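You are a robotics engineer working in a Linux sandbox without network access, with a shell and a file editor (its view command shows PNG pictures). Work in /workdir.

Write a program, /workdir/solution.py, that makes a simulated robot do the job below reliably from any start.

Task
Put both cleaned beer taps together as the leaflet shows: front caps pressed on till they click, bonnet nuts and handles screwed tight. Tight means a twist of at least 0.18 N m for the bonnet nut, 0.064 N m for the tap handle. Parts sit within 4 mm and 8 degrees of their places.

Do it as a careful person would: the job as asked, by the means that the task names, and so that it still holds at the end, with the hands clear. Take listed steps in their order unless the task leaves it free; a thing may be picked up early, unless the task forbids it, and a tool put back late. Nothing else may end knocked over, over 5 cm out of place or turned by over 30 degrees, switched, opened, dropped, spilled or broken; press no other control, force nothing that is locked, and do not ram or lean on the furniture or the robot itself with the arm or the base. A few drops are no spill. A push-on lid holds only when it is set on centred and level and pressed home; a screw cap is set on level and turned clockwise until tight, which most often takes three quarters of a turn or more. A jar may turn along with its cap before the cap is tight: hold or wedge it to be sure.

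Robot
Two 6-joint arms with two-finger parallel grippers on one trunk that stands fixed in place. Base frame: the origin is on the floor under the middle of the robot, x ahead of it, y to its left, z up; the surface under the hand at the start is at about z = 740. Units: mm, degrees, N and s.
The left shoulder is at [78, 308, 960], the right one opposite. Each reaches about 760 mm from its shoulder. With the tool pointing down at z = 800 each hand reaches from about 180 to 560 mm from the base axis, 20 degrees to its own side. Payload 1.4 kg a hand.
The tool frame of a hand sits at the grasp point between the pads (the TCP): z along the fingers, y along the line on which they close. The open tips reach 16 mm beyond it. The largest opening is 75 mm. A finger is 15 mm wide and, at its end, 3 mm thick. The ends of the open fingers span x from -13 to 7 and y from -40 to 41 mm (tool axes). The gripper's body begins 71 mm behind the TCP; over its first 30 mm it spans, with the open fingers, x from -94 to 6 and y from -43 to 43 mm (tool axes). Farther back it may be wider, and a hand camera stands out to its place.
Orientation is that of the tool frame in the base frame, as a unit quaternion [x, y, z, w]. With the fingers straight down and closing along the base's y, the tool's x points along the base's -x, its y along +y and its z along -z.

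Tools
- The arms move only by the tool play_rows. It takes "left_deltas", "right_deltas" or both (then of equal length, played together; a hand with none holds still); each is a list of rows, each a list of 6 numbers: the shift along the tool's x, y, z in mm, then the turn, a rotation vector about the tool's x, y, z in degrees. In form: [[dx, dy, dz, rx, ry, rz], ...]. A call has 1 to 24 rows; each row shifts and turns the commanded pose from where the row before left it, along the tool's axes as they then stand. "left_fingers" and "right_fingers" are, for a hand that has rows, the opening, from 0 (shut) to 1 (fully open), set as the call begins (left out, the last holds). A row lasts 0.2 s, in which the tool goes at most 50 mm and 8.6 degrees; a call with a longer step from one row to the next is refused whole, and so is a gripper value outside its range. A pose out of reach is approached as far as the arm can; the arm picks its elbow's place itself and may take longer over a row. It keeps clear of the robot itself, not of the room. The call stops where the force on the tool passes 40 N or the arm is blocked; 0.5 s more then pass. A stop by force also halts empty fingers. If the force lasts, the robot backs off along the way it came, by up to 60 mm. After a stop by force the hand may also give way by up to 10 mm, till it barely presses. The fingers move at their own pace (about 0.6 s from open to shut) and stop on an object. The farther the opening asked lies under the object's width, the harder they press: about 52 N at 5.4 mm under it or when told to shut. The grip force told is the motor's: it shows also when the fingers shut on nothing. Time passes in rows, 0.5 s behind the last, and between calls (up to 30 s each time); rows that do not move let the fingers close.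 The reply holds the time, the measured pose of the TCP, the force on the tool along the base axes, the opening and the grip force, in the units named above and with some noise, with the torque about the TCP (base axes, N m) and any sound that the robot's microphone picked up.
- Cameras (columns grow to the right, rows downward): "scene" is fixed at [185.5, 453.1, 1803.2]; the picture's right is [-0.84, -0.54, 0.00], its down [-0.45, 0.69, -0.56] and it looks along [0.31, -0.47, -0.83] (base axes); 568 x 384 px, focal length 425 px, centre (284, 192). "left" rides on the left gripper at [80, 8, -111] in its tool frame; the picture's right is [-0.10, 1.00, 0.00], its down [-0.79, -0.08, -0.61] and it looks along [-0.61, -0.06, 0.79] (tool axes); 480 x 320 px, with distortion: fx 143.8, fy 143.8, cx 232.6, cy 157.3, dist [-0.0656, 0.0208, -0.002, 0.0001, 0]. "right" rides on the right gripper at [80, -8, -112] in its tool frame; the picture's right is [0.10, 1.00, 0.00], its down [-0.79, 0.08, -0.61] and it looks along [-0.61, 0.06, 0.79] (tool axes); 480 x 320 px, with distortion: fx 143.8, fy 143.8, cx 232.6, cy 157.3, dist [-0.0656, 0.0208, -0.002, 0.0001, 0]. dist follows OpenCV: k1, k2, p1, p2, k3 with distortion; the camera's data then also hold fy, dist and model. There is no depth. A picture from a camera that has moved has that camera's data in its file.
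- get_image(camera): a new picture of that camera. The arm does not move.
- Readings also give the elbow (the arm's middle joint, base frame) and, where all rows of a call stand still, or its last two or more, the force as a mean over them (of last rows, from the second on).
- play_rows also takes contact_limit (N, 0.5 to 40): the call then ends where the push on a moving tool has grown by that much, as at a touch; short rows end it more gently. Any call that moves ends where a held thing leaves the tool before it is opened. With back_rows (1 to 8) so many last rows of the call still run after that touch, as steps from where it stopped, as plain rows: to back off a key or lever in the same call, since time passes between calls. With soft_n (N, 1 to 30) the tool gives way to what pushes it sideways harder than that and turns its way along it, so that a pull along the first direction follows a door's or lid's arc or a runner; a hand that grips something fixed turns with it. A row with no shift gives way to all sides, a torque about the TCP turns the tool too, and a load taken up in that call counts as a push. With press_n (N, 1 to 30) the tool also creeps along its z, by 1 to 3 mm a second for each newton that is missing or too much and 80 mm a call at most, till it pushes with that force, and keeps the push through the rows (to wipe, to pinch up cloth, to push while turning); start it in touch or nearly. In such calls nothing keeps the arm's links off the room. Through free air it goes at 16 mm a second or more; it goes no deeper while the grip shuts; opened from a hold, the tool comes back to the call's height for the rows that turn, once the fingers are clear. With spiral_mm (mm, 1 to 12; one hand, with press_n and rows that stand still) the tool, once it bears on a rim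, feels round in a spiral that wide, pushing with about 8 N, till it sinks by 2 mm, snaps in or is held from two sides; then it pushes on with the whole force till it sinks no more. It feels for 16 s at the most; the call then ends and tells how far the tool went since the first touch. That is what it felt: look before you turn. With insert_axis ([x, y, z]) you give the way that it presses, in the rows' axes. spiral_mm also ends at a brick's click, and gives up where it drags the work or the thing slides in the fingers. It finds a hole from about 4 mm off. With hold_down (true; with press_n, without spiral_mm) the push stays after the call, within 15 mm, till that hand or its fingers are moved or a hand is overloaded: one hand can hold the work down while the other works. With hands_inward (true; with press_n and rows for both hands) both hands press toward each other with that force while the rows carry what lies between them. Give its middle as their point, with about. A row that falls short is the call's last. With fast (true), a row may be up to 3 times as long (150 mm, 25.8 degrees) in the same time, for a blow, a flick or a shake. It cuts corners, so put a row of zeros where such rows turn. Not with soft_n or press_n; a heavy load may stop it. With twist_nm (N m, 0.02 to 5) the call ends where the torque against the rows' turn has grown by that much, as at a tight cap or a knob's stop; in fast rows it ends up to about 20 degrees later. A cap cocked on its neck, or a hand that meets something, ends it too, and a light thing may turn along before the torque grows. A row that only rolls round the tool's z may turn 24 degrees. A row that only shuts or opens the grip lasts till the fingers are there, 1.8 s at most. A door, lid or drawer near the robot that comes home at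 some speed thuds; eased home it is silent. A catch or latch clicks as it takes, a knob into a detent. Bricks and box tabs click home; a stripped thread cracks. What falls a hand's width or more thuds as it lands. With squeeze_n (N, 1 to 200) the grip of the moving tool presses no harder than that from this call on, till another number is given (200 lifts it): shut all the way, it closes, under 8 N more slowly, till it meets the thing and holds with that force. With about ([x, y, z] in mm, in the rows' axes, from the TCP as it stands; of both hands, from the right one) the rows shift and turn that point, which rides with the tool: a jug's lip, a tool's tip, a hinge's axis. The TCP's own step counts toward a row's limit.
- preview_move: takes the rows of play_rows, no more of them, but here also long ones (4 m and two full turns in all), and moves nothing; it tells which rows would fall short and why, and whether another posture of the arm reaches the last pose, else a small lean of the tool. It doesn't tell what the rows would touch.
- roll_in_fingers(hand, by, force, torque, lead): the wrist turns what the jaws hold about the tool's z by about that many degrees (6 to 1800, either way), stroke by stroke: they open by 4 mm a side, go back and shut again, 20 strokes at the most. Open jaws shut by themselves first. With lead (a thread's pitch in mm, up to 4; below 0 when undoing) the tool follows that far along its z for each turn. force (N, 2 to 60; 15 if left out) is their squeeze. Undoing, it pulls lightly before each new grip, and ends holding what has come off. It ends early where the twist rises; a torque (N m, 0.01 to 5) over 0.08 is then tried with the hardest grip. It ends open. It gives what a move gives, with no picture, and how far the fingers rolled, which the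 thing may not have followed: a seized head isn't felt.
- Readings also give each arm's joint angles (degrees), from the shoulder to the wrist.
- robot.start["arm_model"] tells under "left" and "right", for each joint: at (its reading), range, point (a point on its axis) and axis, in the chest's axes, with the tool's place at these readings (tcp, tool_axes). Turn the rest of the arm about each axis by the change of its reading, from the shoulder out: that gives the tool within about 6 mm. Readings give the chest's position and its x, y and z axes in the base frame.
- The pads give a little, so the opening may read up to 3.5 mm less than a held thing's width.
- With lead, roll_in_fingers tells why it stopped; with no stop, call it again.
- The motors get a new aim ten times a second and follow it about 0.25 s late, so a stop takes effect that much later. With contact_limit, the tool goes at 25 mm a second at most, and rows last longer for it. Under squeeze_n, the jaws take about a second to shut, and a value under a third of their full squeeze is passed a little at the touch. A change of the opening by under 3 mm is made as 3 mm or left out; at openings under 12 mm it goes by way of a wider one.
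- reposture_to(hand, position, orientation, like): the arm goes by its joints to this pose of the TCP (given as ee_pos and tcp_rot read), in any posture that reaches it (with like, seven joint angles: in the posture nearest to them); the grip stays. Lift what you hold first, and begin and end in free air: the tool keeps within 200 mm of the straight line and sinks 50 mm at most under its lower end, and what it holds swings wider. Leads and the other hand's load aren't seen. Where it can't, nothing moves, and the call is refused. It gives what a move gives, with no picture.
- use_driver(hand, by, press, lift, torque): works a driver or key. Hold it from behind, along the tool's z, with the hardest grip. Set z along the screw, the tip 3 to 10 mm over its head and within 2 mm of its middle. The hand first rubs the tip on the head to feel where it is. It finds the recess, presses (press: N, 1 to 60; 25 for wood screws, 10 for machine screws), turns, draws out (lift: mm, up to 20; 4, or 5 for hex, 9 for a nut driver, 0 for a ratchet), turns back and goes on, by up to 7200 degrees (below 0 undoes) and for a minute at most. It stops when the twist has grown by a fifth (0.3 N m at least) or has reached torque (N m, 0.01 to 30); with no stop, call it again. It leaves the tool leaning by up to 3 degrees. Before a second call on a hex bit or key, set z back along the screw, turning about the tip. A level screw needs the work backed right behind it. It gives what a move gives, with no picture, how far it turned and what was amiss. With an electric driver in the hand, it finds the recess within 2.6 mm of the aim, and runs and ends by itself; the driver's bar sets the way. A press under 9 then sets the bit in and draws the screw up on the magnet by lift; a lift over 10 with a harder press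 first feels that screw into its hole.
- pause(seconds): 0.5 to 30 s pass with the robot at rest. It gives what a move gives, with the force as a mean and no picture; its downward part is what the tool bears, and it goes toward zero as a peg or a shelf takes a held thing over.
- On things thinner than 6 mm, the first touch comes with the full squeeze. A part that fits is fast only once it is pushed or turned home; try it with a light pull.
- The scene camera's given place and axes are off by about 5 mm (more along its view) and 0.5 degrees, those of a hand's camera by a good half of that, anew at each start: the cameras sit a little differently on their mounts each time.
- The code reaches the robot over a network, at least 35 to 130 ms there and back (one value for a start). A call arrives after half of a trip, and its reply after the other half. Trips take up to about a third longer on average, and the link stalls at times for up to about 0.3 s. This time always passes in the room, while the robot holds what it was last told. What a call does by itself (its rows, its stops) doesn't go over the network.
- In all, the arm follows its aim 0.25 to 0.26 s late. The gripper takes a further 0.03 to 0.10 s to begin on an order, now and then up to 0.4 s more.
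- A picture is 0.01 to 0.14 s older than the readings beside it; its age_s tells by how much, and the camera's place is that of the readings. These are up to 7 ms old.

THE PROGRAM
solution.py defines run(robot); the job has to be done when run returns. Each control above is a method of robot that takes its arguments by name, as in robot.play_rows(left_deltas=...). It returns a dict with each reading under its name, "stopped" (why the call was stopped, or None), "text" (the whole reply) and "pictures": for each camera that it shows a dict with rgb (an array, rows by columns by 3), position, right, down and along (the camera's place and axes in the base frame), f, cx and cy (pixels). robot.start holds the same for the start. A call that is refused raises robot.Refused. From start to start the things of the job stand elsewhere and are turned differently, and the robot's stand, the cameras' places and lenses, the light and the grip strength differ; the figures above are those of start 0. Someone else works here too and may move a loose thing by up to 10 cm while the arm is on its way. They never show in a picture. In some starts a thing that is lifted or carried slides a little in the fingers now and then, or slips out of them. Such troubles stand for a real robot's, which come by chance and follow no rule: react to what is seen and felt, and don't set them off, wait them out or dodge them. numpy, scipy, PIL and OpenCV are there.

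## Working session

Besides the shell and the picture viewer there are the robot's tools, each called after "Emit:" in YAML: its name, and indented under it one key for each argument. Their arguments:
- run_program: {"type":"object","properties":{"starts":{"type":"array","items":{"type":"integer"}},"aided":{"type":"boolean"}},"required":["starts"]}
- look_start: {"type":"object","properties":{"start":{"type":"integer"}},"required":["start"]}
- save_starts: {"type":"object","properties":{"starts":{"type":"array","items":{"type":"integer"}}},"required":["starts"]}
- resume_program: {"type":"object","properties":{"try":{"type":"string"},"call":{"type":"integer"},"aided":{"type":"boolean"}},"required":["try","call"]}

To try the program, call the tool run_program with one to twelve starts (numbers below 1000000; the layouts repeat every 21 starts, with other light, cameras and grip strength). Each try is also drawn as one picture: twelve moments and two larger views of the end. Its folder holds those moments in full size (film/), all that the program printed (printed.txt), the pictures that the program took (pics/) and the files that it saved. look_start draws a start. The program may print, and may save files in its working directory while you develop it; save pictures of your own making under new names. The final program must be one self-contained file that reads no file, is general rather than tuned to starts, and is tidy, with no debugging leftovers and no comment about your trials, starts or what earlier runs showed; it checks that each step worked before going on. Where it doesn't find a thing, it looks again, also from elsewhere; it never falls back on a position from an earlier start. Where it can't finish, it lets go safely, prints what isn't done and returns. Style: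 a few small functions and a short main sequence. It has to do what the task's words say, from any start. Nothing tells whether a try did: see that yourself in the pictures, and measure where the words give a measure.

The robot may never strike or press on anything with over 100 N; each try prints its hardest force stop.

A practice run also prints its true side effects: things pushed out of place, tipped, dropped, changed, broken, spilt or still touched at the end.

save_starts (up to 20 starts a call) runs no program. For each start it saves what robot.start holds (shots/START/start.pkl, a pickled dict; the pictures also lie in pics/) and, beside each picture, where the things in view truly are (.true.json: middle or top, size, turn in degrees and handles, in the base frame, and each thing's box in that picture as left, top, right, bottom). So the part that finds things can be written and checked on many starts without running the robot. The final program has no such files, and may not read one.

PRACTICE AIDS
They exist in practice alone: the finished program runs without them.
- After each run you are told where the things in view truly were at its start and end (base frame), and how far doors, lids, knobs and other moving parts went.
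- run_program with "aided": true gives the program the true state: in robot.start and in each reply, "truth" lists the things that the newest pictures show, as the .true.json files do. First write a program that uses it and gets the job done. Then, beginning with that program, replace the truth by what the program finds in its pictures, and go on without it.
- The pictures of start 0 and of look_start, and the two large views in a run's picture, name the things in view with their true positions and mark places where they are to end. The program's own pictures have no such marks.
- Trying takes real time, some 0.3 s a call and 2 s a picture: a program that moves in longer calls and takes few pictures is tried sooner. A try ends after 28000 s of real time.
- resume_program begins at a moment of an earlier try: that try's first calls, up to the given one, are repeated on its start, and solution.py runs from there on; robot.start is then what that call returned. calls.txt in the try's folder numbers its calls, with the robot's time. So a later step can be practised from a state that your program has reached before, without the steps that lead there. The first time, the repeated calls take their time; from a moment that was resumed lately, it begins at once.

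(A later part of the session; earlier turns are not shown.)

```bash
cd /workdir; cat mk.sh; wc -l src/*.py; cat src/find.py
```

```text
#!/bin/sh
cd /workdir/src; for f in base vision models arm move find bench plan job "$@"; do cat $f.py; done > ../solution.py; cd ..; python3 -c "import ast;ast.parse(open('solution.py').read())" && wc -l solution.py
   126 src/aid.py
    37 src/aid5.py
   145 src/arm.py
   142 src/arm0.py
    98 src/base.py
   150 src/bench.py
    28 src/e1.py
    30 src/e10.py
    19 src/e11.py
    31 src/e12.py
    41 src/e13.py
    30 src/e14.py
    14 src/e15.py
    37 src/e2.py
    47 src/e3.py
    46 src/e4.py
    32 src/e5.py
    34 src/e6.py
    28 src/e7.py
    39 src/e8.py
    35 src/e9.py
   195 src/find.py
   322 src/job.py
   103 src/job0.py
    11 src/m0.py
   117 src/models.py
   158 src/move.py
   172 src/plan.py
    19 src/rec.py
     2 src/st.py
   210 src/vision.py
  2498 total
# ---------------------------------------------------------------- finding the station and the loose parts

TABLE_Z = 740
CELL = 2


def grid(x, y):
    return np.stack(np.meshgrid(np.arange(*x, CELL), np.arange(*y, CELL), 0., indexing="ij"), -1)[:, :, 0]


GRID = grid((-256, 280), (-580, 580))


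def ground(points):
    """Height of the table, the tray or the plate under each point."""
    x, y = points[..., 0], abs(points[..., 1])
    return TRAY_TOP * ((abs(x + 60) < 115) & (abs(y - TRAY_Y) < 100)) + 5.5 * ((abs(x - 41.2) < 50) & (y < 140))


def near_edge(point):
    return len(set(ground(point + 11 * np.array([X, Y, -X, -Y])))) > 1


def disc(radius):
    return cv2.getStructuringElement(cv2.MORPH_ELLIPSE, (radius // CELL * 2 + 1,) * 2)


def log_colours(picture, points):
    return np.log(picture.colours(picture.pixels(points)).clip(0) + 15)


def find_station(picture):
    """The station's pose in the robot's frame, from the gaps that its trays and plate leave in the green mat."""
    area, near = grid((50, 950), (-850, 750)) + Z * (TABLE_Z + 8), grid((-240, 140), (-480, 480))
    colours = log_colours(picture, area)
    green = (colours[..., 1] - np.maximum(colours[..., 0], colours[..., 2])).clip(0, .17)
    green = (green - cv2.blur(green, (45, 45))) * picture.inside(picture.pixels(area))
    best = (0, None)
    for yaw in range(-16, 17, 4):
        mat = np.float32(ground(near @ turn(Z * yaw)) == 0)
        _, score, _, (j, i) = cv2.minMaxLoc(cv2.matchTemplate(green, mat - cv2.blur(mat, (45, 45)), cv2.TM_CCORR))
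        best = max(best, (score, frame(area[i, j] - near[0, 0] - Z * 8, turn(Z * yaw))), key=lambda b: b[0])
    pose = Match([picture], STATION, best[1], np.diag([6, 6, 1, .3, .3, 1.5])).pose
    return frame((*pose[:2, 3], TABLE_Z), turn(Z * turn_of(pose[:3, :3])))


class Part:
    def __init__(self, kind, pose, support=1., evidence=0.):
        self.kind, self.pose, self.support, self.evidence = kind, pose, support, evidence
        self.in_hand, self.gripped, self.misses = None, None, 0
        self.fitted, self.sure = False, self.in_holder

    @property
    def place(self):
        return self.pose[:3, 3]

    @property
    def in_holder(self):
        return any(kind in self.kind.like and norm(pose[:3, 3] - self.place) < 6 for kind, pose in HOLDERS)

    def overlaps(self, other):
        return any(a.kind.shape.gaps(local(a.pose, [b.place]), 50)[0] < b.kind.balls[0, 3] / 2 for a, b in ((self, other), (other, self)))


class Map:
    """The bench from above. walls: the distance of each cell from large things that stand on the mat."""

    def __init__(self, pictures):
        heights = ground(GRID)
        floor, mat = GRID + Z * heights[..., None], heights == 0
        surfaces = [cv2.erode(np.uint8(heights == h), disc(2)) for h in np.unique(heights)]
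        self.layers, bare = [], ~mat
        for picture in pictures:
            sight = unit(floor - picture.eye)
            seen = picture.inside(picture.pixels(floor)) & (sight[..., 2] < -.33)
            seen[seen] = ~picture.screened(floor[seen] + sight[seen] * 1.5 + Z * 2)
            colours = log_colours(picture, floor)
            light, hue = sum(self.contrast(colours, np.float32(seen * surface)) for surface in surfaces)
            weight = seen * sum(surfaces) * -sight[..., 2] ** 3 * (picture.f / norm(floor - picture.eye)) ** 2
            self.layers.append((np.float32(sight / sight[..., 2:])[..., 1::-1], np.float32(weight), light, hue))
            green = colours @ vec(-.5, 1, -.5)
            bare |= seen & (green > .42 * np.percentile(np.r_[green[seen & mat], .3], 70))
        large = cv2.morphologyEx(np.uint8(~bare & (GRID[..., 0] > 55)), cv2.MORPH_OPEN, disc(30))
        self.walls = cv2.distanceTransform(1 - large, cv2.DIST_L2, 5).clip(0, 200) * CELL

    @staticmethod
    def contrast(colours, mask):
        """How much each cell of a surface differs in light and in hue from the surface around it."""
        trust = mask
        for size in ((51, 51), (41, 41), (25, 25)):
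            change = colours - cv2.blur(colours * trust[..., None], size) / (cv2.blur(trust, size)[..., None] + 1e-6)
            light = change @ np.full(3, 1 / 3, np.float32)
            hue = norm(change - light[..., None])
            trust = mask / (1 + ((np.maximum(light, -.7 * light) ** 2 + 9 * hue ** 2) / .15 ** 2) ** 2)
        return mask * np.array([light, hue])

    def solid(self, height, dark):
        """How surely something fills each cell at this height; dark weighs what is darker than the ground."""
        cells, sums = np.float32((GRID - GRID[0, 0])[..., 1::-1]), 0
        for slope, weight, light, hue in self.layers:
            odd = np.maximum((1 - dark) * light, -dark * light) ** 2 + (4 * hue) ** 2
            sums = sums + cv2.remap(np.dstack([weight * np.log(.05 + odd / (odd + .05)), weight]),
                                    (cells - height * slope) / CELL, None, cv2.INTER_LINEAR)
        return np.exp((sums[..., 0] - .03) / (sums[..., 1] + .01))

    def blobs(self, kind, rests, height, dark):
        """The poses in which a part would fill a blob, the likeliest first."""
        solid, scores = self.solid(height, dark), []
        for rest in rests:
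            inner = np.zeros((2 * int(kind.half / CELL) + 17,) * 2, np.float32)
            for piece in kind.shape.solids:
                cells = apply(rest, piece.corners)[:, 1::-1] / CELL + len(inner) // 2
                cv2.fillConvexPoly(inner, cv2.convexHull(np.int32(cells * 16)), 1, shift=4)
            outer = cv2.dilate(inner, disc(8)) - inner
            scores.append(cv2.filter2D(solid, -1, inner / inner.sum() - outer / outer.sum()))
        scores = np.float32(scores) * (self.walls > 8)
        best = scores.max(0)
        peaks = np.argwhere((best == cv2.dilate(best, disc(14))) & (best > .08))
        return [resting(kind, rests[scores[:, i, j].argmax()], GRID[i, j]) for i, j in sorted(peaks, key=lambda p: -best[tuple(p)])]


def rests(kind, step, on_edge=False):
    """The ways in which a part can lie, at headings a step apart; a ring may lean on an edge."""
    return [spin(Z * yaw) @ spin(-Y * tilt) @ spin(Z * roll)
            for tilt in kind.tilts + [35] * (on_edge and kind in RINGS) for roll in (0, 90)[:1 + (kind is PISTON)]
            for yaw in range(0, 1 if tilt % 180 == 0 else 180 if kind in RINGS and tilt == 90 else 360, step)]


def resting(kind, rest, place):
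    return shifted(rest, vec(*place[:2], ground(place) - apply(rest, kind.corners)[:, 2].min()))


def locate(pictures, kind, pose, spread, **options):
    """The part of this kind that rests near this pose."""
    upright = abs(pose[2, 2]) > .995
    freedom = (1, 1, .2, .3, .3, .001 if kind.round else 1) if upright else (1, 1, .7, 1.5, 1.5, 4 if kind.half < 20 else 2)
    match = Match(pictures, kind.shape, pose, np.diag(freedom) * spread, **options)
    along_edge = kind is LEVER and all(map(near_edge, apply(match.pose, [Z * 25, Z * -25])))  # a tray's edge looks like one
    support = match.support - .3 * along_edge
    return Part(kind, match.pose, support, (support - .22) * match.seen ** .5)


def track(pictures, kind, pose, shifts, turns, pivot=None):
    """The match of a part near this pose in pictures from one side, where only shifts across the line of sight show."""
    ray = unit(pose[:3, 3] - pictures[-1].eye)
    return Match(pictures, kind.shape, pose, block_diag((np.eye(3) - np.outer(ray, ray)) @ shifts, np.eye(3) * turns), pivot)


def identify(pictures, kind, pose):
    """The part that fits best where one like this seemed to be."""
    place = pose[:3, 3]
    if kind in RINGS + CUPS:
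        guesses = [(k, resting(k, rest, place)) for k in kind.like for rest in rests(k, 30 if k is CAP else 45, near_edge(place))]
    elif Part(kind, pose).in_holder:
        guesses = [(k, nudged(pose, vec(0, 0, 0, 0, 0, yaw))) for k in kind.like for yaw in ((0,) if kind.round else (-15, 0, 15))]
    elif kind in BADGES:
        guesses = [(k, pose @ nudged(np.eye(4), vec(0, 0, 0, angle, 0, 0), DISC)) for k in kind.like for angle in range(0, 360, 24)]
    else:
        guesses = [(kind, nudged(pose, vec(*pose[:3, 2] * along, 0, 0, yaw)) @ spin(Z * roll))
                   for along in (-14, 0, 14) for yaw in (0, 180) for roll in (0, 90)[:2 - kind.round]]
    pictures = [p for p in pictures if p.inside(p.pixels(place), 8) and not p.screened(place[None] + Z * 5)[0]]
    pictures = [p.toward(place, 15 + kind.half) for p in sorted(pictures, key=lambda p: norm(p.eye - place))[:4]]
    rough = [locate(pictures, *guess, 3 + kind.half / 20, most=240, limits=(16, 3)) for guess in guesses]
    fine = [locate(pictures, part.kind, part.pose, 1.5) for part in sorted(rough, key=lambda part: -part.evidence)[:3]]
    return max(fine, key=lambda part: part.evidence)


def find_parts(pictures, known):
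    """The walls on the bench, and the known parts with those that the pictures show."""
    parts = list(known)

    def missing(kind):
        return sum(k in kind.like for k in STOCK) > sum(part.kind in kind.like for part in parts)

    def add(candidates, least):
        for part in sorted(candidates, key=lambda part: -part.evidence):
            if part.support > least and missing(part.kind) and not any(map(part.overlaps, parts)):
                parts.append(part)
                for picture in pictures:
                    picture.screens.append((part.kind.shape, part.pose, 1))

    add([identify(pictures, kind, pose) for kind, pose in HOLDERS if missing(kind)], .3)
    bench_map = Map(pictures)
    for most, least in ((10, .42), (36, .3)):
        candidates = []
        for kind, height, dark, roll in ((COLLAR, 8, .1, 0), (CAP, 21, 0, 0), (HANDLE, 7, .7, 0), (PISTON, 7, .1, 0),
                                         (LEVER, 7, .1, 0), (BEER, 5, .3, 0), (BEER, 10, .1, 90), (BEER, 25, .3, 90)):
            if missing(kind):
                poses = bench_map.blobs(kind, rests(kind, 15) @ spin(Z * roll) if kind.half > 20 else [np.eye(4)], height, dark)
                poses = [pose for pose in poses if not any(map(Part(kind, pose).overlaps, parts))]
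                candidates += [identify(pictures, kind, pose) for pose in poses[:most]]
        add(candidates, least)
    return bench_map.walls, parts
```

```bash
cd /workdir; cat src/job.py
```

```text
# ---------------------------------------------------------------- the job

SEARCH = [(0, 0), (-1.5, 0), (1.5, 0), (0, 1), (0, -1), (-3, 0), (3, 0)]
FINGER_TIP = vec(-3.5, 0, 16)
THREADS = {NUT: (133, 4.4), HANDLE: (184, 5)}  # height at which it is turned, and how far it goes down


def grasp(arm, width, squeeze=200):
    arm.fingers(0, squeeze)
    if arm.width < 3 or abs(arm.width - width) > 4:
        raise Trouble("the fingers missed the part")


def let_go(arm):
    arm.rest()
    arm.fingers(arm.width + PLAY + 1)
    if arm.held:
        arm.held.pose = arm.pose @ arm.held.in_hand
        arm.held.in_hand = arm.held = None
    arm.note_exit(-arm.pose[:3, 2], 40)
    arm.withdraw()


def pick(bench, part, plan):
    """Comes down on the part in stages, finding it anew at each, and takes it."""
    arm, grip, kind, pictures = plan.arm, plan.grip, part.kind, []
    part.sure, part.misses = False, part.misses + 1
    if arm is None:
        raise Trouble(f"no way to take the {kind.name}")
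    part.pose = plan.pose
    arm.withdraw()
    arm.fingers(grip.hold.width + grip.hold.play)
    bench.travel(arm, shifted(part.pose @ grip.tool, grip.away) @ BACK)
    arm.note_exit(unit(grip.away - arm.pose[:3, 2] * 30), 0)
    stages = [(distance, (2, 2, 4)) for distance in np.arange(norm(grip.away) - 5, 20, -35)]
    for distance, tolerance in stages + [(4, (1.5, 1.5, 3)), (0, (1.2, 1.2, .8))]:
        pictures.append(bench.look(arm, part))
        found = track(pictures, kind, plan.pose, np.eye(3) * 1.5, 1.5)
        last = track(pictures[-1:], kind, found.pose, np.eye(3) * .5, .5)
        if last.seen > 25 and last.support < (.25 if kind is PISTON else .41) - .05 * part.misses or abs(found.step[2]) > 3 + part.misses:
            raise Trouble(f"the {kind.name} is not where it was")
        part.pose = found.pose
        goal = shifted(part.pose @ grip.tool, unit(grip.away) * distance)
        if distance:
            arm.line(goal, 14)
        arm.settle(goal, tolerance, lean=2 if distance else 1.2)
    grasp(arm, grip.hold.width)
    bench.look(arm, part)
    off = step_to(inv(grip.tool), inv(arm.pose) @ part.pose)
    part.in_hand = part.gripped = nudged(inv(grip.tool), off * (1, 0, 1, 0, 1, 0))  # the pads put the rest right
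    part.misses, arm.held = 0, part
    arm.note_exit(unit(grip.away + Z * 6), norm(grip.away))
    arm.withdraw()


def placing_held(bench, arm, target):
    return placing(bench, arm, arm.held, inv(arm.held.in_hand), arm.width - 3, target)


def put_down(bench, arm, spots):
    """Lays the held part on the best of the spots."""
    part, spot = arm.held, min(spots, key=lambda spot: spot[0] + placing_held(bench, arm, spot[1])[0])[1]
    cost, pose = placing_held(bench, arm, spot)
    if cost == np.inf:
        raise Trouble(f"no place for the {part.kind.name}")
    bench.travel(arm, RAISE @ pose @ inv(part.in_hand))
    arm.note_exit(Z, 0)
    for height in (6, -1.5):
        bench.watch(arm)
        arm.line(frame(Z * height) @ pose @ inv(part.in_hand), 6)
    let_go(arm)
    part.pose = spot.pose


def lay_aside(bench, arm, side):
    put_down(bench, arm, free_spots(bench, arm.held, side))


def take_stock(bench):
    """Looks the bench over, more than once if parts are missing."""
    for _ in range(3):
        bench.survey()
        for part in [part for part in bench.parts if part.support < .42]:
            bench.inspect(part)
        if len(bench.parts) == len(STOCK):
            return


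def make_room(bench):
    """Moves the parts that the built taps would hem in."""
    for arm in bench.arms.values():
        if arm.held:
            lay_aside(bench, arm, arm.side)
    if bench.stale:
        take_stock(bench)
    for part in cramped(bench):
        bench.inspect(part)
        plan = best_plan(bench, part, part.pose, free_spots(bench, part, LEFT))
        if part.sure and plan.arm:
            pick(bench, part, plan)
            lay_aside(bench, plan.arm, LEFT)


def fetch(bench, seat):
    """Gets a part for the seat into a hand, by way of the table if it lies badly; gives the arm."""
    for _ in range(5):
        arm = next((arm for arm in bench.arms.values() if arm.held), None)
        if arm is None:
            part = bench.choose(seat.kind, seat.side)
            plan = plan_fetch(bench, part, seat)
            pick(bench, part, plan)
            if plan.target is not seat:
                lay_aside(bench, plan.arm, seat.side)
                continue
            arm = plan.arm
        if arm.held.kind is seat.kind and placing_held(bench, arm, seat)[0] < np.inf:
            return arm
        lay_aside(bench, arm, seat.side)
    raise Trouble(f"no good grip on the {seat.kind.name}")


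def aim(bench, arm, goal, tip):
    """Steers the held part by sight until its tip is where it is in the goal pose."""
    part, tolerance = arm.held, .7 + .7 * abs(goal[:3, 2])
    for _ in range(3):
        bench.watch(arm)
        error = abs(step_to(goal @ frame(tip), part.pose @ frame(tip)))
        if (error < np.r_[tolerance * 1.3, 2.5, 2.5, 2.5]).all():
            return
        if error[:3].max() > 3.5:
            arm.line(goal @ inv(part.in_hand), 4)
        arm.settle(goal @ inv(part.in_hand), tolerance, apply(part.in_hand, tip), 2)


def search(bench, arm, seat):
    """The mouth's pose and the two offsets for each try; a lever's flat foot may have been turned any way."""
    mouth = placing_held(bench, arm, seat)[1]
    if seat.kind is not LEVER:
        return [(mouth, *offset) for offset in SEARCH]
    mouths = mouth @ [spin(Z * angle) for angle in sorted([0, *range(-90, 91, 15)], key=abs)]
    cost = awkward(bench, arm, mouths @ seat.offer(inv(arm.held.in_hand), seat.depth), arm.width, arm.held)
    return [(mouth, 0, 0) for mouth in mouths[cost < 30]]


def insert(bench, arm, seat):
    """Feels the held part into its mouth and brings it to its depth; tells whether it went."""
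    part, tip, entry, rows = arm.held, -Z * seat.face, min(seat.depth + 4, 13), np.arange(1, 46)

    def hand(*key):
        return mouth @ seat.offer(inv(part.in_hand), *key)

    def reached(depth):
        end = local(mouth, apply(arm.pose @ part.in_hand, tip))
        return -end[2] > depth and norm(end[:2]) < 4.5

    for n, (mouth, aside, across) in enumerate(search(bench, arm, seat)):
        leaning = seat.aside + aside, across, seat.lean
        bench.travel(arm, hand(-seat.lift, *leaning))
        bench.watch(arm)
        arm.rest()
        arm.note_exit(mouth[:3, 2], 0)
        arm.line(hand(-6, *leaning), 8)
        aim(bench, arm, hand(-3.5, *leaning) @ part.in_hand, tip)
        keys = [(-3.5, *leaning), (0, *leaning), (7, aside, across, seat.lean), (entry, 0, 0, 0)]
        keys = between(keys, np.interp(rows, (0, 5, 31, 45), range(4)))
        keys[:, 2] += seat.sway * (-1) ** n * np.interp(rows, (3, 27, 39), (.4, 1, 0)) * np.sin(rows * np.pi / 6)
        arm.follow([hand(*key) for key in keys])
        if reached(3) and seat.depth > 10:
            arm.line(hand(seat.depth + 4 * (seat.kind is not PISTON)), 4)
        if reached(max(seat.depth - 4, 4.2 - n / 4)):
            return True
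    return False


def press_cap(arm):
    """Presses harder and harder until the cap clicks and stays on; the soft wrist passes on a hard push only along the hand."""
    q, tip, along = arm.q, arm.held.in_hand[:3, 3], arm.pose[:3, 2]
    arm.snapped, force = False, np.zeros(3)
    for push in range(13, 36, 3):
        last, force = force, 11 * X + (push - 11) * along / along[0]
        arm.play([q + arm.bearing(q, f, tip) for f in between([last, force], (.3, .7, 1, 1, 1))])
        if arm.snapped:
            arm.play([q + arm.bearing(q, f, tip) for f in np.linspace(force, 0, 6)])
            arm.rest()
            arm.fingers(CAP.width + 4)
            if arm.snapped:
                return
            grasp(arm, CAP.width)
    raise Trouble("the front cap does not click")


def check(bench, arm, part, pose):
    """Makes sure by a picture, and by more from elsewhere if in doubt, that the part sits in this pose and no higher."""
    part.pose, part.fitted, pictures = pose, False, []
    for view in [None] + NEAR_VIEWS:
        if view is None or bench.glance(arm, part.place, 130 + part.kind.half, *view):
            pictures.append(bench.look(arm, part))
            match = Match(pictures, part.kind.shape, pose, np.diag(np.r_[.5 + 3.5 * abs(pose[:3, 2] * Z), 1, 1, .01]))
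            if match.support > .25 and match.step[2] < 2.8:
                part.fitted = True
                return
    if match.support > .25:
        part.pose, part.sure = match.pose, True
    elif part in bench.parts:
        bench.forget(part)
    raise Trouble(f"the {part.kind.name} does not sit at its place")


def put_on(bench, seat):
    arm = fetch(bench, seat)
    part = seat.part = arm.held
    if not insert(bench, arm, seat):
        lay_aside(bench, arm, seat.side)
        raise Trouble(f"the {part.kind.name} does not go on")
    if seat.kind is CAP:
        press_cap(arm)
    let_go(arm)
    if seat.kind is not PISTON:
        check(bench, arm, part, seat.pose())


def push_home(bench, seat):
    """Pushes the piston to its stop with the shut fingers."""
    def finger(x):
        return tool((x, seat.side * TAP_Y, BORE_Z - 10), 0, 40) @ frame(-FINGER_TIP)

    arm = min(bench.arms.values(), key=lambda arm: awkward(bench, arm, np.array([finger(-85), finger(-42)]), 0, seat.part).sum())
    bench.travel(arm, finger(-88))
    bench.look(arm)
    arm.fingers(0)
    arm.note_exit(-X, 0)
    arm.settle(finger(-75), (3, 1, 2))
    for x in (-50, -22):
        bench.look(arm)
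        arm.line(finger(x), 4)
    end = apply(arm.pose, FINGER_TIP)[0]
    arm.withdraw()
    if abs(end + 39) > 3.5:
        raise Trouble("the piston is not at its stop")
    seat.part.pose, seat.part.fitted = seat.pose(27), True


def screw(bench, seat):
    """Turns the part stroke by stroke until the twist stays well above that of free turning."""
    part, (height, drop) = seat.part, THREADS[seat.kind]
    arm, poses = plan_strokes(bench, part, vec(*seat.mouth[:2, 3], height))
    arm.fingers(part.kind.width + WIDE)
    bench.travel(arm, poses[0] @ BACK)
    bench.look(arm)
    arm.note_exit(-arm.pose[:3, 2], 0)
    arm.line(poses[0], 12)
    bench.look(arm)
    pieces, twists, high = np.split(poses[1:], len(poses) // 3), [], 0
    for n in range(100):
        if n % len(pieces) == 0:
            if n:
                arm.fingers(part.kind.width + WIDE)
                arm.follow(poses[::-1])
            arm.settle(poses[0], 2, lean=3)
            arm.rest()
            grasp(arm, part.kind.width, 28)
        arm.follow(pieces[n % len(pieces)], relax=False)
        twists.append(arm.reply[arm.name + "_wrist_torque"][2])
        free = np.median(twists[n % len(pieces):-1:len(pieces)] or [.2])
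        high = (high + 1) * (twists[-1] > min(free + .2, .4))
        if high == 2:
            let_go(arm)
            return check(bench, arm, part, seat.pose(drop))
    raise Trouble(f"the {part.kind.name} does not get tight")


def clear_hand(bench, arm):
    if arm.held:
        lay_aside(bench, arm, arm.side)
    bench.route(arm, arm.aside)


def recover(bench):
    """Gets the hands out of tight places after a trouble, and gives up a part that has slipped out."""
    for arm in bench.arms.values():
        arm.rest()
        if arm.held:
            arm.fingers(0)
        if arm.held and arm.width < 3:
            bench.forget(arm.held)
            arm.held, bench.stale = None, True
        if arm.exit and not arm.held:
            arm.fingers(arm.width + PLAY)
        arm.withdraw()


def attempt(bench, action, *target):
    """Tries a step several times; tells whether it worked."""
    for _ in range(7):
        try:
            action(bench, *target)
            return True
        except Trouble as trouble:
            print("Trouble:", trouble)
            with contextlib.suppress(Trouble):
                recover(bench)
    return False


def leaflet():
    """The steps in their order: the left tap, the right tap, the badges."""
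    tap = [(PISTON, push_home), (CAP,), (LEVER,), (WASHER,), (NUT, screw), (COLLAR,), (HANDLE, screw)]
    parts = [(Seat(kind, side), after) for side in (LEFT, RIGHT) for kind, *after in tap] + [(Seat(BEER, LEFT), []), (Seat(WATER, RIGHT), [])]
    return [(action, seat) for seat, after in parts for action in (put_on, *after)]


def run(robot):
    bench, steps = Bench(robot), leaflet()
    attempt(bench, make_room)
    while steps and attempt(bench, *steps[0]):
        steps.pop(0)
    if steps:
        print("Not done:", ", ".join(dict.fromkeys(seat.name for _, seat in steps)))
    for arm in sorted(bench.arms.values(), key=lambda arm: not arm.held):
        attempt(bench, clear_hand, arm)
```

```bash
cd /workdir; cat src/bench.py src/plan.py
```

```text
# ---------------------------------------------------------------- what stands where, and ways past it

PLAY, WIDE = 11, 14  # by how much the jaws open wider than a part, to take it and to swing round it
VIEWS = np.array([(yaw, pitch) for yaw in range(-90, 91, 10) for pitch in range(-10, 71, 10)])
SURVEY = [(-170, 420, 260, 0, 10), (40, 420, 260, 0, 20), (-70, 300, 210, 0, 20), (60, 200, 260, 0, 20),
          (110, 110, 290, -45, 50), (-150, 110, 260, 0, 10)]  # x and y of the point, distance, yaw and pitch
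NEAR_VIEWS = [(-35, 45, .27), (0, 20, 0), (35, 45, .27)]


class Bench:
    """The two arms and the parts that are known."""

    def __init__(self, robot):
        station = find_station(Picture(robot.start["pictures"]["scene"]))
        self.arms = {side: Arm(robot, side, station) for side in (LEFT, RIGHT)}
        self.parts = [Part(kind, pose) for kind, pose in HOLDERS]
        self.walls, self.surveys, self.stale = np.maximum(150 - GRID[..., 0], 0), 0, True
        for arm in self.arms.values():
            arm.reposture(arm.model.solve(arm.home))

    def gaps(self, poses, balls, but=None, most=24):
        """The gap between each ball and anything else, for each pose of the balls' frame."""
        points = (balls[..., :3] @ poses[:, :3, :3].transpose(0, 2, 1) + poses[:, None, :3, 3]).reshape(-1, 3)
        reach = most + balls[..., 3].max(initial=0)
        i, j = np.int32((points - GRID[0, 0])[:, :2] / CELL).clip(0, np.subtract(self.walls.shape, 1)).T
        gaps = np.min([points[:, 2], STATION.gaps(points, reach), np.maximum(self.walls[i, j], points[:, 2] - 270)], 0)
        for part in self.parts:
            if part.in_hand is None and part is not but:
                gaps = np.minimum(gaps, part.kind.shape.gaps(local(part.pose, points), reach))
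        return (gaps.reshape(-1, balls.shape[-2]) - balls[..., 3]).clip(None, most)

    def clearance(self, arm, poses):
        return self.gaps(poses, arm.balls(poses, arm.width, arm.held)).min(1)

    def route(self, arm, goal):
        """Goes to the goal by the shortest way that keeps well clear."""
        arm.withdraw()
        start = arm.pose

        def stops(pose, q):
            poses = np.array([shifted(pose, vec(-back, 0, up)) for back in (0, 50, 110) for up in (0, 40, 90, 160)][1:])
            poses = np.vstack([poses, [pose @ frame(-Z * 50)]])
            return [(pose, q)] + [(T, arm.model.solve(T)) for T in poses[arm.model.rough(poses)[1] > 2]]

        leaving, coming = stops(start, arm.q), stops(goal, arm.model.solve(goal))
        ends, best = self.clearance(arm, np.array([start, goal])), (-np.inf,)
        ways = [tuple(zip(leaving[0], a, b, coming[0])) for a in leaving for b in coming]
        for way, keys in sorted(ways, key=lambda way: norm(np.diff(np.array(way[0])[:, :3, 3], axis=0)).sum()):
            poses = np.array([arm.model.tool(q) for q in between(keys, pace(way, 18))])
            gaps, away = self.clearance(arm, poses), cdist(poses[:, :3, 3], [start[:3, 3], goal[:3, 3]])
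            spare = (gaps - np.minimum((ends - 1.5 + away / 8).min(1), 20)).min()
            if spare > 0:
                return arm.run(between(keys, pace(way, 40)))
            if spare > best[0] and gaps.min() > min(*ends, 4) - 2:
                best = spare, way, keys
        if len(best) == 1:
            raise Trouble("no clear way")
        arm.run(between(best[2], pace(best[1], 15)))

    def travel(self, arm, goal):
        """Takes one arm to the goal; the other stands aside first."""
        other = self.arms[-arm.side]
        if norm((other.pose - other.aside)[:3, 3]) > 60:
            self.route(other, other.aside)
        self.route(arm, goal)

    def look(self, arm, *at):
        """A picture in which all but the given parts count as screens."""
        if arm.held:
            arm.held.pose = arm.pose @ arm.held.in_hand
        picture = arm.picture([(part.kind.shape, part.pose, 1.5) for part in self.parts])
        picture.screens += [(STATION, np.eye(4), -1)] + [(part.kind.shape, part.pose, 0) for part in self.parts if part not in at]
        return picture

    def glance(self, arm, point, distance, yaw, pitch, slant=.14):
        """Turns the hand's camera on the point, from as near to this yaw and pitch as it can; tells whether it could."""
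        poses = np.array([tool((0, 0, 0), *view) for view in VIEWS])
        poses[:, :3, 3] = point - poses[:, :3, :3] @ (arm.model.mount()[:3, 3] + distance * unit(vec(-slant, 0, 1)))
        margin = arm.model.rough(poses)[1]
        heading = np.degrees(np.arctan2(*(point - apply(arm.model.base, arm.chain.points[0]))[1::-1]))
        cost = norm((VIEWS - (heading + yaw, pitch)) * (.6, 1)) + 60 / margin.clip(1)
        usable = (margin > 2) & (self.clearance(arm, poses) > 16)
        for pose in poses[usable][np.argsort(cost[usable])[:3]]:
            with contextlib.suppress(Trouble):
                self.travel(arm, pose)
                return True
        return False

    def survey(self):
        """Looks over the bench with both hands for the loose parts, from other places each time."""
        loose, pictures = [part for part in self.parts if not part.fitted], []
        for side, arm in self.arms.items():
            self.travel(arm, arm.home)
            arm.fingers(75)
            pictures.append(self.look(arm, *loose))
            for x, y, distance, yaw, pitch in SURVEY:
                dx, dy, swing = RANDOM.normal(size=3) * 20 * min(self.surveys, 2)
                if self.glance(arm, vec(x + dx, side * y + dy, 0), distance, side * yaw + swing, pitch):
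                    pictures.append(self.look(arm, *loose))
        pictures = [picture for picture in pictures if picture.placed]
        if len(pictures) < 4:
            raise Trouble("the station is not in sight")
        self.walls, self.parts = find_parts(pictures, [part for part in self.parts if part.fitted])
        self.surveys, self.stale = self.surveys + 1, False

    def forget(self, part):
        """Gives up a part that is not where it was; if it was clearly there, the bench has changed."""
        self.parts.remove(part)
        self.stale |= part.support > .4

    def inspect(self, part):
        """Makes sure of a lying part's kind and pose from near by."""
        arm = min(self.arms.values(), key=lambda arm: norm(part.place - apply(arm.model.base, arm.chain.points[0])))
        if arm.width < 70:
            arm.withdraw()
            arm.fingers(75)
        pictures = [self.look(arm, part) for view in NEAR_VIEWS if self.glance(arm, part.place, 120 + part.kind.half, *view)]
        if pictures:
            found = identify(pictures, part.kind, part.pose)
            if found.support < .36 or any(found.overlaps(other) for other in self.parts if other.sure and other is not part):
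                return self.forget(part)
            part.kind, part.pose, part.support = found.kind, found.pose, found.support
        part.sure = True

    def choose(self, kind, side):
        """A loose part of this kind, best one from this side."""
        for _ in range(8):
            likely = [part for part in self.parts if not part.fitted and part.kind in ((kind,) if part.sure else kind.like)]
            if self.stale or not likely:
                self.survey()
                continue
            part = min(likely, key=lambda part: (part.kind is not kind, 200 * part.misses - side * part.place[1]))
            if not part.sure:
                self.inspect(part)
            if part.sure and part.kind is kind:
                return part
        raise Trouble(f"no {kind.name} found")

    def watch(self, arm):
        """Finds how the held part sits in the fingers, also if it has slid."""
        part = arm.held
        picture, pose = self.look(arm, part), arm.pose @ part.gripped
        firm, slid = (track([picture], part.kind, pose, arm.pose[:3, :3] * (give, .5, give), .7, apply(arm.pose, PAD)) for give in (.7, 4))
        if slid.support > .4 and slid.score > firm.score + 7:
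            firm, part.gripped = slid, inv(arm.pose) @ slid.pose
        part.pose = firm.pose if firm.support > .25 else pose
        part.in_hand = inv(arm.pose) @ part.pose
        return firm


# ---------------------------------------------------------------- planning grips

SPINS = np.array([spin(Z * angle) for angle in range(0, 360, 10)])
LEANS = np.array([tool((0, 0, 0), 0, angle) for angle in range(-180, 180, 5)])
SIDES, SQUARE = SPINS[::18], SPINS[::9]
ENDS = spin(X * 90) @ SIDES
RIM = np.array([spin(X * angle) @ side for angle in range(-70, 71, 10) for side in SIDES])
ASKEW = np.array([spin(Z * angle) @ spin(X * tilt) for angle in range(0, 360, 5) for tilt in (-20, 0, 20)])
SPOTS = np.array([(x, y, 0) for y in (0, 60, -60, 120, -120) for x in (-160, -205)], float)
RAISE, BACK = frame(Z * 30), frame(-Z * 30)

# A way to hold a part: how the jaws may lie on it, where along its z, how far apart, how much higher at the most,
# at what further cost, with which point of the fingers, and by how much wider they open.
Hold = collections.namedtuple("Hold", "turns along width highest cost pad play", defaults=(5, 0, PAD, PLAY))
Grip = collections.namedtuple("Grip", "cost tool hold away")  # the tool's pose in the part's frame; the way in and out
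Plan = collections.namedtuple("Plan", "cost arm pose grip target")
HOLDS = {PISTON: [Hold(SQUARE, 10, 11, 8), Hold(SIDES, 25, 7, 7, 6), Hold(SQUARE, -15, 11, 8, 12), Hold(ENDS, 0, 68, 9, 20, PAD, 7)],
         LEVER: [Hold(SPINS, 22, 8, 7), Hold(SPINS, 8, 8, 7, 8), Hold(SPINS, -11, 16, 6, 16)],
         HANDLE: [Hold(SPINS, along, width, 5, cost) for along, width, cost in ((-20, 20, 0), (-33, 18, 3), (0, 22, 3), (25, 25, 12))],
         **{badge: [Hold(RIM, DISC[2], badge.width, 9)] for badge in BADGES},
         **{cup: [Hold(SPINS, 2, cup.width)] for cup in CUPS},
         **{ring: [Hold(SPINS, 3, ring.width), Hold(ENDS, 0, 12, 13, 10), Hold(ASKEW, 3, ring.width, 3, 25, PAD + Z * 4, 7)] for ring in RINGS}}


def finger_tips(opening):
    return np.array([(x, y * opening / 2 + thick, 16, 0) for x in (7, -3.5) for y in (1, -1) for thick in (0, y * 3)])


class Seat:
    """Where a part goes on. Its leading end (face from its middle) comes from lift above the mouth,
    meets the rim leaning and a little aside, sways across it, and straightens as it goes depth in."""

    def __init__(self, kind, side):
        y = side * TAP_Y
        spigot, stem = frame((SPIGOT_X, y, BORE_Z)) @ AHEAD, frame((.5, y, 164))
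        self.mouth, self.face, self.lift, self.lean, self.aside, self.sway, self.depth = {
            PISTON: (spigot, 26, 22, 10, -3.7, 5, 24),
            CAP: (spigot, 10, 22, -4, -1, 0, 6),
            LEVER: (frame((0, y, 105)), 34, 36, 0, 0, 0, 9),
            WASHER: (stem, 6, 20, -8, -2.5, 0, 39),
            NUT: (stem, 11, 22, -8, -2.5, 0, 41.6),
            COLLAR: (stem, 6, 20, -8, -2.5, 0, 24),
            HANDLE: (stem, 47, 20, -8, -2.5, 0, 6),
            **dict.fromkeys(BADGES, (frame((SLOT_X, side * SLOT_Y, BAR_TOP)), 35.5, 22, 8, -2.2, 0, 16))}[kind]
        self.kind, self.side, self.part = kind, side, None
        self.name = f"{'left' if side == LEFT else 'right'} {kind.name}"

    def pose(self, deeper=0):
        return self.mouth @ frame(Z * (self.face - self.depth - deeper))

    def offer(self, grip, depth, aside=0, across=0, lean=0):
        """The tool's pose in the mouth's frame; aside is the way in which the hand slides off when it is blocked."""
        slide = unit(grip[:3, 2] * (1, 1, 0))
        axis = np.cross(Z, slide)
        return frame(slide * aside + axis * across - Z * depth, turn(axis * lean)) @ frame(Z * self.face) @ grip

    def ways(self, grip):
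        """For each way to turn the part about its axis: the mouth's pose, and poses that the tool has to pass."""
        mouths = self.mouth @ (SIDES if self.kind in KEYED else SPINS)
        keys = [self.offer(grip, depth, self.aside, 0, self.lean) for depth in (-self.lift, 0)] + [self.offer(grip, self.depth)]
        return mouths, mouths[:, None] @ keys


class Spot:
    """A pose in which a part can lie on the table; it may be let go short of that by a tilt about the jaws' line."""

    def __init__(self, kind, pose, tilt=0):
        self.kind, self.pose, self.tilt = kind, pose, tilt

    def ways(self, grip):
        poses = self.pose @ (SPINS if self.kind.round else SIDES) @ spin(grip[:3, 1] * self.tilt)
        tips = apply(grip, finger_tips(self.kind.width + PLAY)[:, :3])
        poses[:, 2, 3] = -np.minimum((poses[:, 2, :3] @ self.kind.corners.T).min(1), (poses[:, 2, :3] @ tips.T).min(1) - 2)
        poses = poses[poses[:, 2, 3] < self.pose[2, 3] + 7]
        return poses, np.stack([RAISE @ poses @ grip, poses @ grip], 1)


def awkward(bench, arm, poses, opening, part, stretch=0):
    """How awkward each tool pose is for the arm; endless where it is out of reach or touches something but the part."""
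    q, margin = arm.model.rough(poses)
    margin = margin + stretch
    balls, room = arm.balls(poses[margin > 1], opening), np.zeros(margin.shape)
    room[margin > 1] = (bench.gaps(poses[margin > 1], balls, part, 16) / (1 + .06 * norm(balls[..., :3] - PAD))).min(1)
    pitch, roll = np.degrees(np.arccos(-poses[..., 2, 2].clip(-1, 1))), np.degrees(np.arcsin(poses[..., 2, 1].clip(-1, 1)))
    cost = (15 / margin.clip(1) + 1.5 / room.clip(.01) + ((pitch - 45) / 20) ** 2 + (roll / 20) ** 2
            + ((q[..., 4] - 90) / 60) ** 2 + (q[..., 5] / 90) ** 2)
    return np.where(room > .05, cost, np.inf)


def grips(bench, arm, part, pose, hold):
    """The ways to take the part in this pose with this hold, the best first; after a miss, others get their turn."""
    poses, opening = pose @ frame(Z * hold.along) @ hold.turns[:, None] @ LEANS @ frame(-hold.pad), hold.width + hold.play
    poses = poses[(poses[..., 2, 2] < -.3) & (arm.model.rough(poses)[1] > 0)]
    rise = sum(bench.gaps(shifted(poses, Z * up), finger_tips(opening), part, 2).min(1) < hold.play / 7.5 for up in range(hold.highest + 1))
    poses = shifted(poses, Z * rise[:, None])
    cost = awkward(bench, arm, poses, opening, part) * .6 + rise / 3 + hold.cost + RANDOM.uniform(0, 3 * part.misses, len(poses))
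    best = [i for i in np.argsort(cost) if cost[i] < 100 and rise[i] <= hold.highest]
    poses, cost, ways, found = poses[best], cost[best], [], {}
    for away, length, further in ((Z, 30, 0), (-poses[:, :3, 2], 30, 3), (Z, 100, 9))[:1 if part.in_holder or part.place[2] > 90 else 3]:
        way = [shifted(poses, away * distance) for distance in range(length, 0, -35)]
        costs = cost + awkward(bench, arm, np.array(way + [way[0] @ BACK]), opening, part, further / 3).mean(0) * .4 + further
        ways += [Grip(c, inv(pose) @ T, hold, (out - T)[:3, 3]) for c, T, out in zip(costs, poses, way[0]) if c < 100]
    for grip in sorted(ways, key=lambda grip: grip.cost):
        look = grip.tool[:3, :3] if part.kind in KEYED and part.in_holder else grip.tool[2, :3]
        found.setdefault(tuple(look.round(1).flat), grip)
    return list(found.values())[:60]


def placing(bench, arm, part, grip, width, target):
    """The cost of the best way to bring the part to a seat or spot with this grip, and the target's pose for it."""
    poses, keys = target.ways(grip)
    cost = awkward(bench, arm, keys, width + 8, part).mean(1)
    return (cost.min(), poses[cost.argmin()]) if len(cost) else (np.inf, None)


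def best_plan(bench, part, pose, targets):
    """The best plan to bring the part from this pose to one of the targets, each given with a further cost."""
    best = Plan(np.inf, None, None, None, None)
    alike = [pose, pose @ spin(X * 180)][:1 + (part.kind in RINGS)]
    for hold, arm, pose in itertools.product(HOLDS[part.kind], bench.arms.values(), alike):
        for grip, (further, target) in itertools.product(grips(bench, arm, part, pose, hold) if hold.cost < best.cost else [], targets):
            if grip.cost + further + 1 < best.cost:
                cost = grip.cost + further + placing(bench, arm, part, grip.tool, hold.width, target)[0]
                best = min(best, Plan(cost, arm, pose, grip, target), key=lambda plan: plan.cost)
    return best


def free_spots(bench, part, side):
    """Spots on the free table, each with the cost of going on from there to the part's seat on this side."""
    kind, seat, spots = part.kind, Seat(part.kind, side), []
    room = cdist(SPOTS, [other.place for other in bench.parts if other is not part] + [Z * 999]).min(1).clip(0, 110)
    for place, rest in itertools.product(SPOTS[np.argsort(-room, kind="stable")[[0, 2]]], rests(kind, 45)):
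        pose = resting(kind, rest, place)
        far = 60 + 10 * rest[0, 2] + 30 * max(-rest[2, 2], 0)
        cost = 6 + min(best_plan(bench, Part(kind, pose), pose, [(0, seat)]).cost, far) + 4 * (abs(rest[2, 2]) < .2)
        spots += [(cost + abs(tilt) / 4, Spot(kind, pose, tilt)) for tilt in (0, -22, 22)]
    return sorted(spots, key=lambda spot: spot[0])


def plan_fetch(bench, part, seat):
    """The plan to take the part straight to its seat, or else to a spot from which that is easier."""
    direct = best_plan(bench, part, part.pose, [(0, seat)])
    if direct.cost < 22:
        return direct
    return min(direct, best_plan(bench, part, part.pose, free_spots(bench, part, seat.side)), key=lambda plan: plan.cost)


def cramped(bench):
    """The lying parts that are hard to take, or will be once the taps are built."""
    built = copy.copy(bench)
    built.parts = bench.parts + [Part(kind, Seat(kind, side).pose()) for kind in (CAP, NUT, HANDLE) for side in (LEFT, RIGHT)]

    def cost(bench, part):
        return min([grip.cost for arm in bench.arms.values() for grip in grips(bench, arm, part, part.pose, HOLDS[part.kind][0])] + [99])

    return [part for part in bench.parts if part.kind in RINGS + CUPS and cost(built, part) > min(cost(bench, part) + 8, 16)]


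def plan_strokes(bench, part, point):
    """The arm and the tool poses, 7.5 degrees apart, of the best stroke to turn the part clockwise."""
    best = (np.inf, None, None)
    for arm, pitch in itertools.product(bench.arms.values(), (35, 45, 55)):
        poses = np.array([tool(point, yaw, pitch) @ frame(-PAD) for yaw in np.arange(105, -106, -7.5)])
        cost = np.maximum(*(awkward(bench, arm, poses @ back, part.kind.width + WIDE, part) for back in (np.eye(4), BACK)))
        for count in (13, 10, 7):
            for i in range(len(poses) - count + 1):
                best = min(best, (cost[i:i + count].max() + 80 / count, arm, poses[i:i + count]), key=lambda plan: plan[0])
    if best[1] is None:
        raise Trouble("no room to turn it")
    return best[1:]
```

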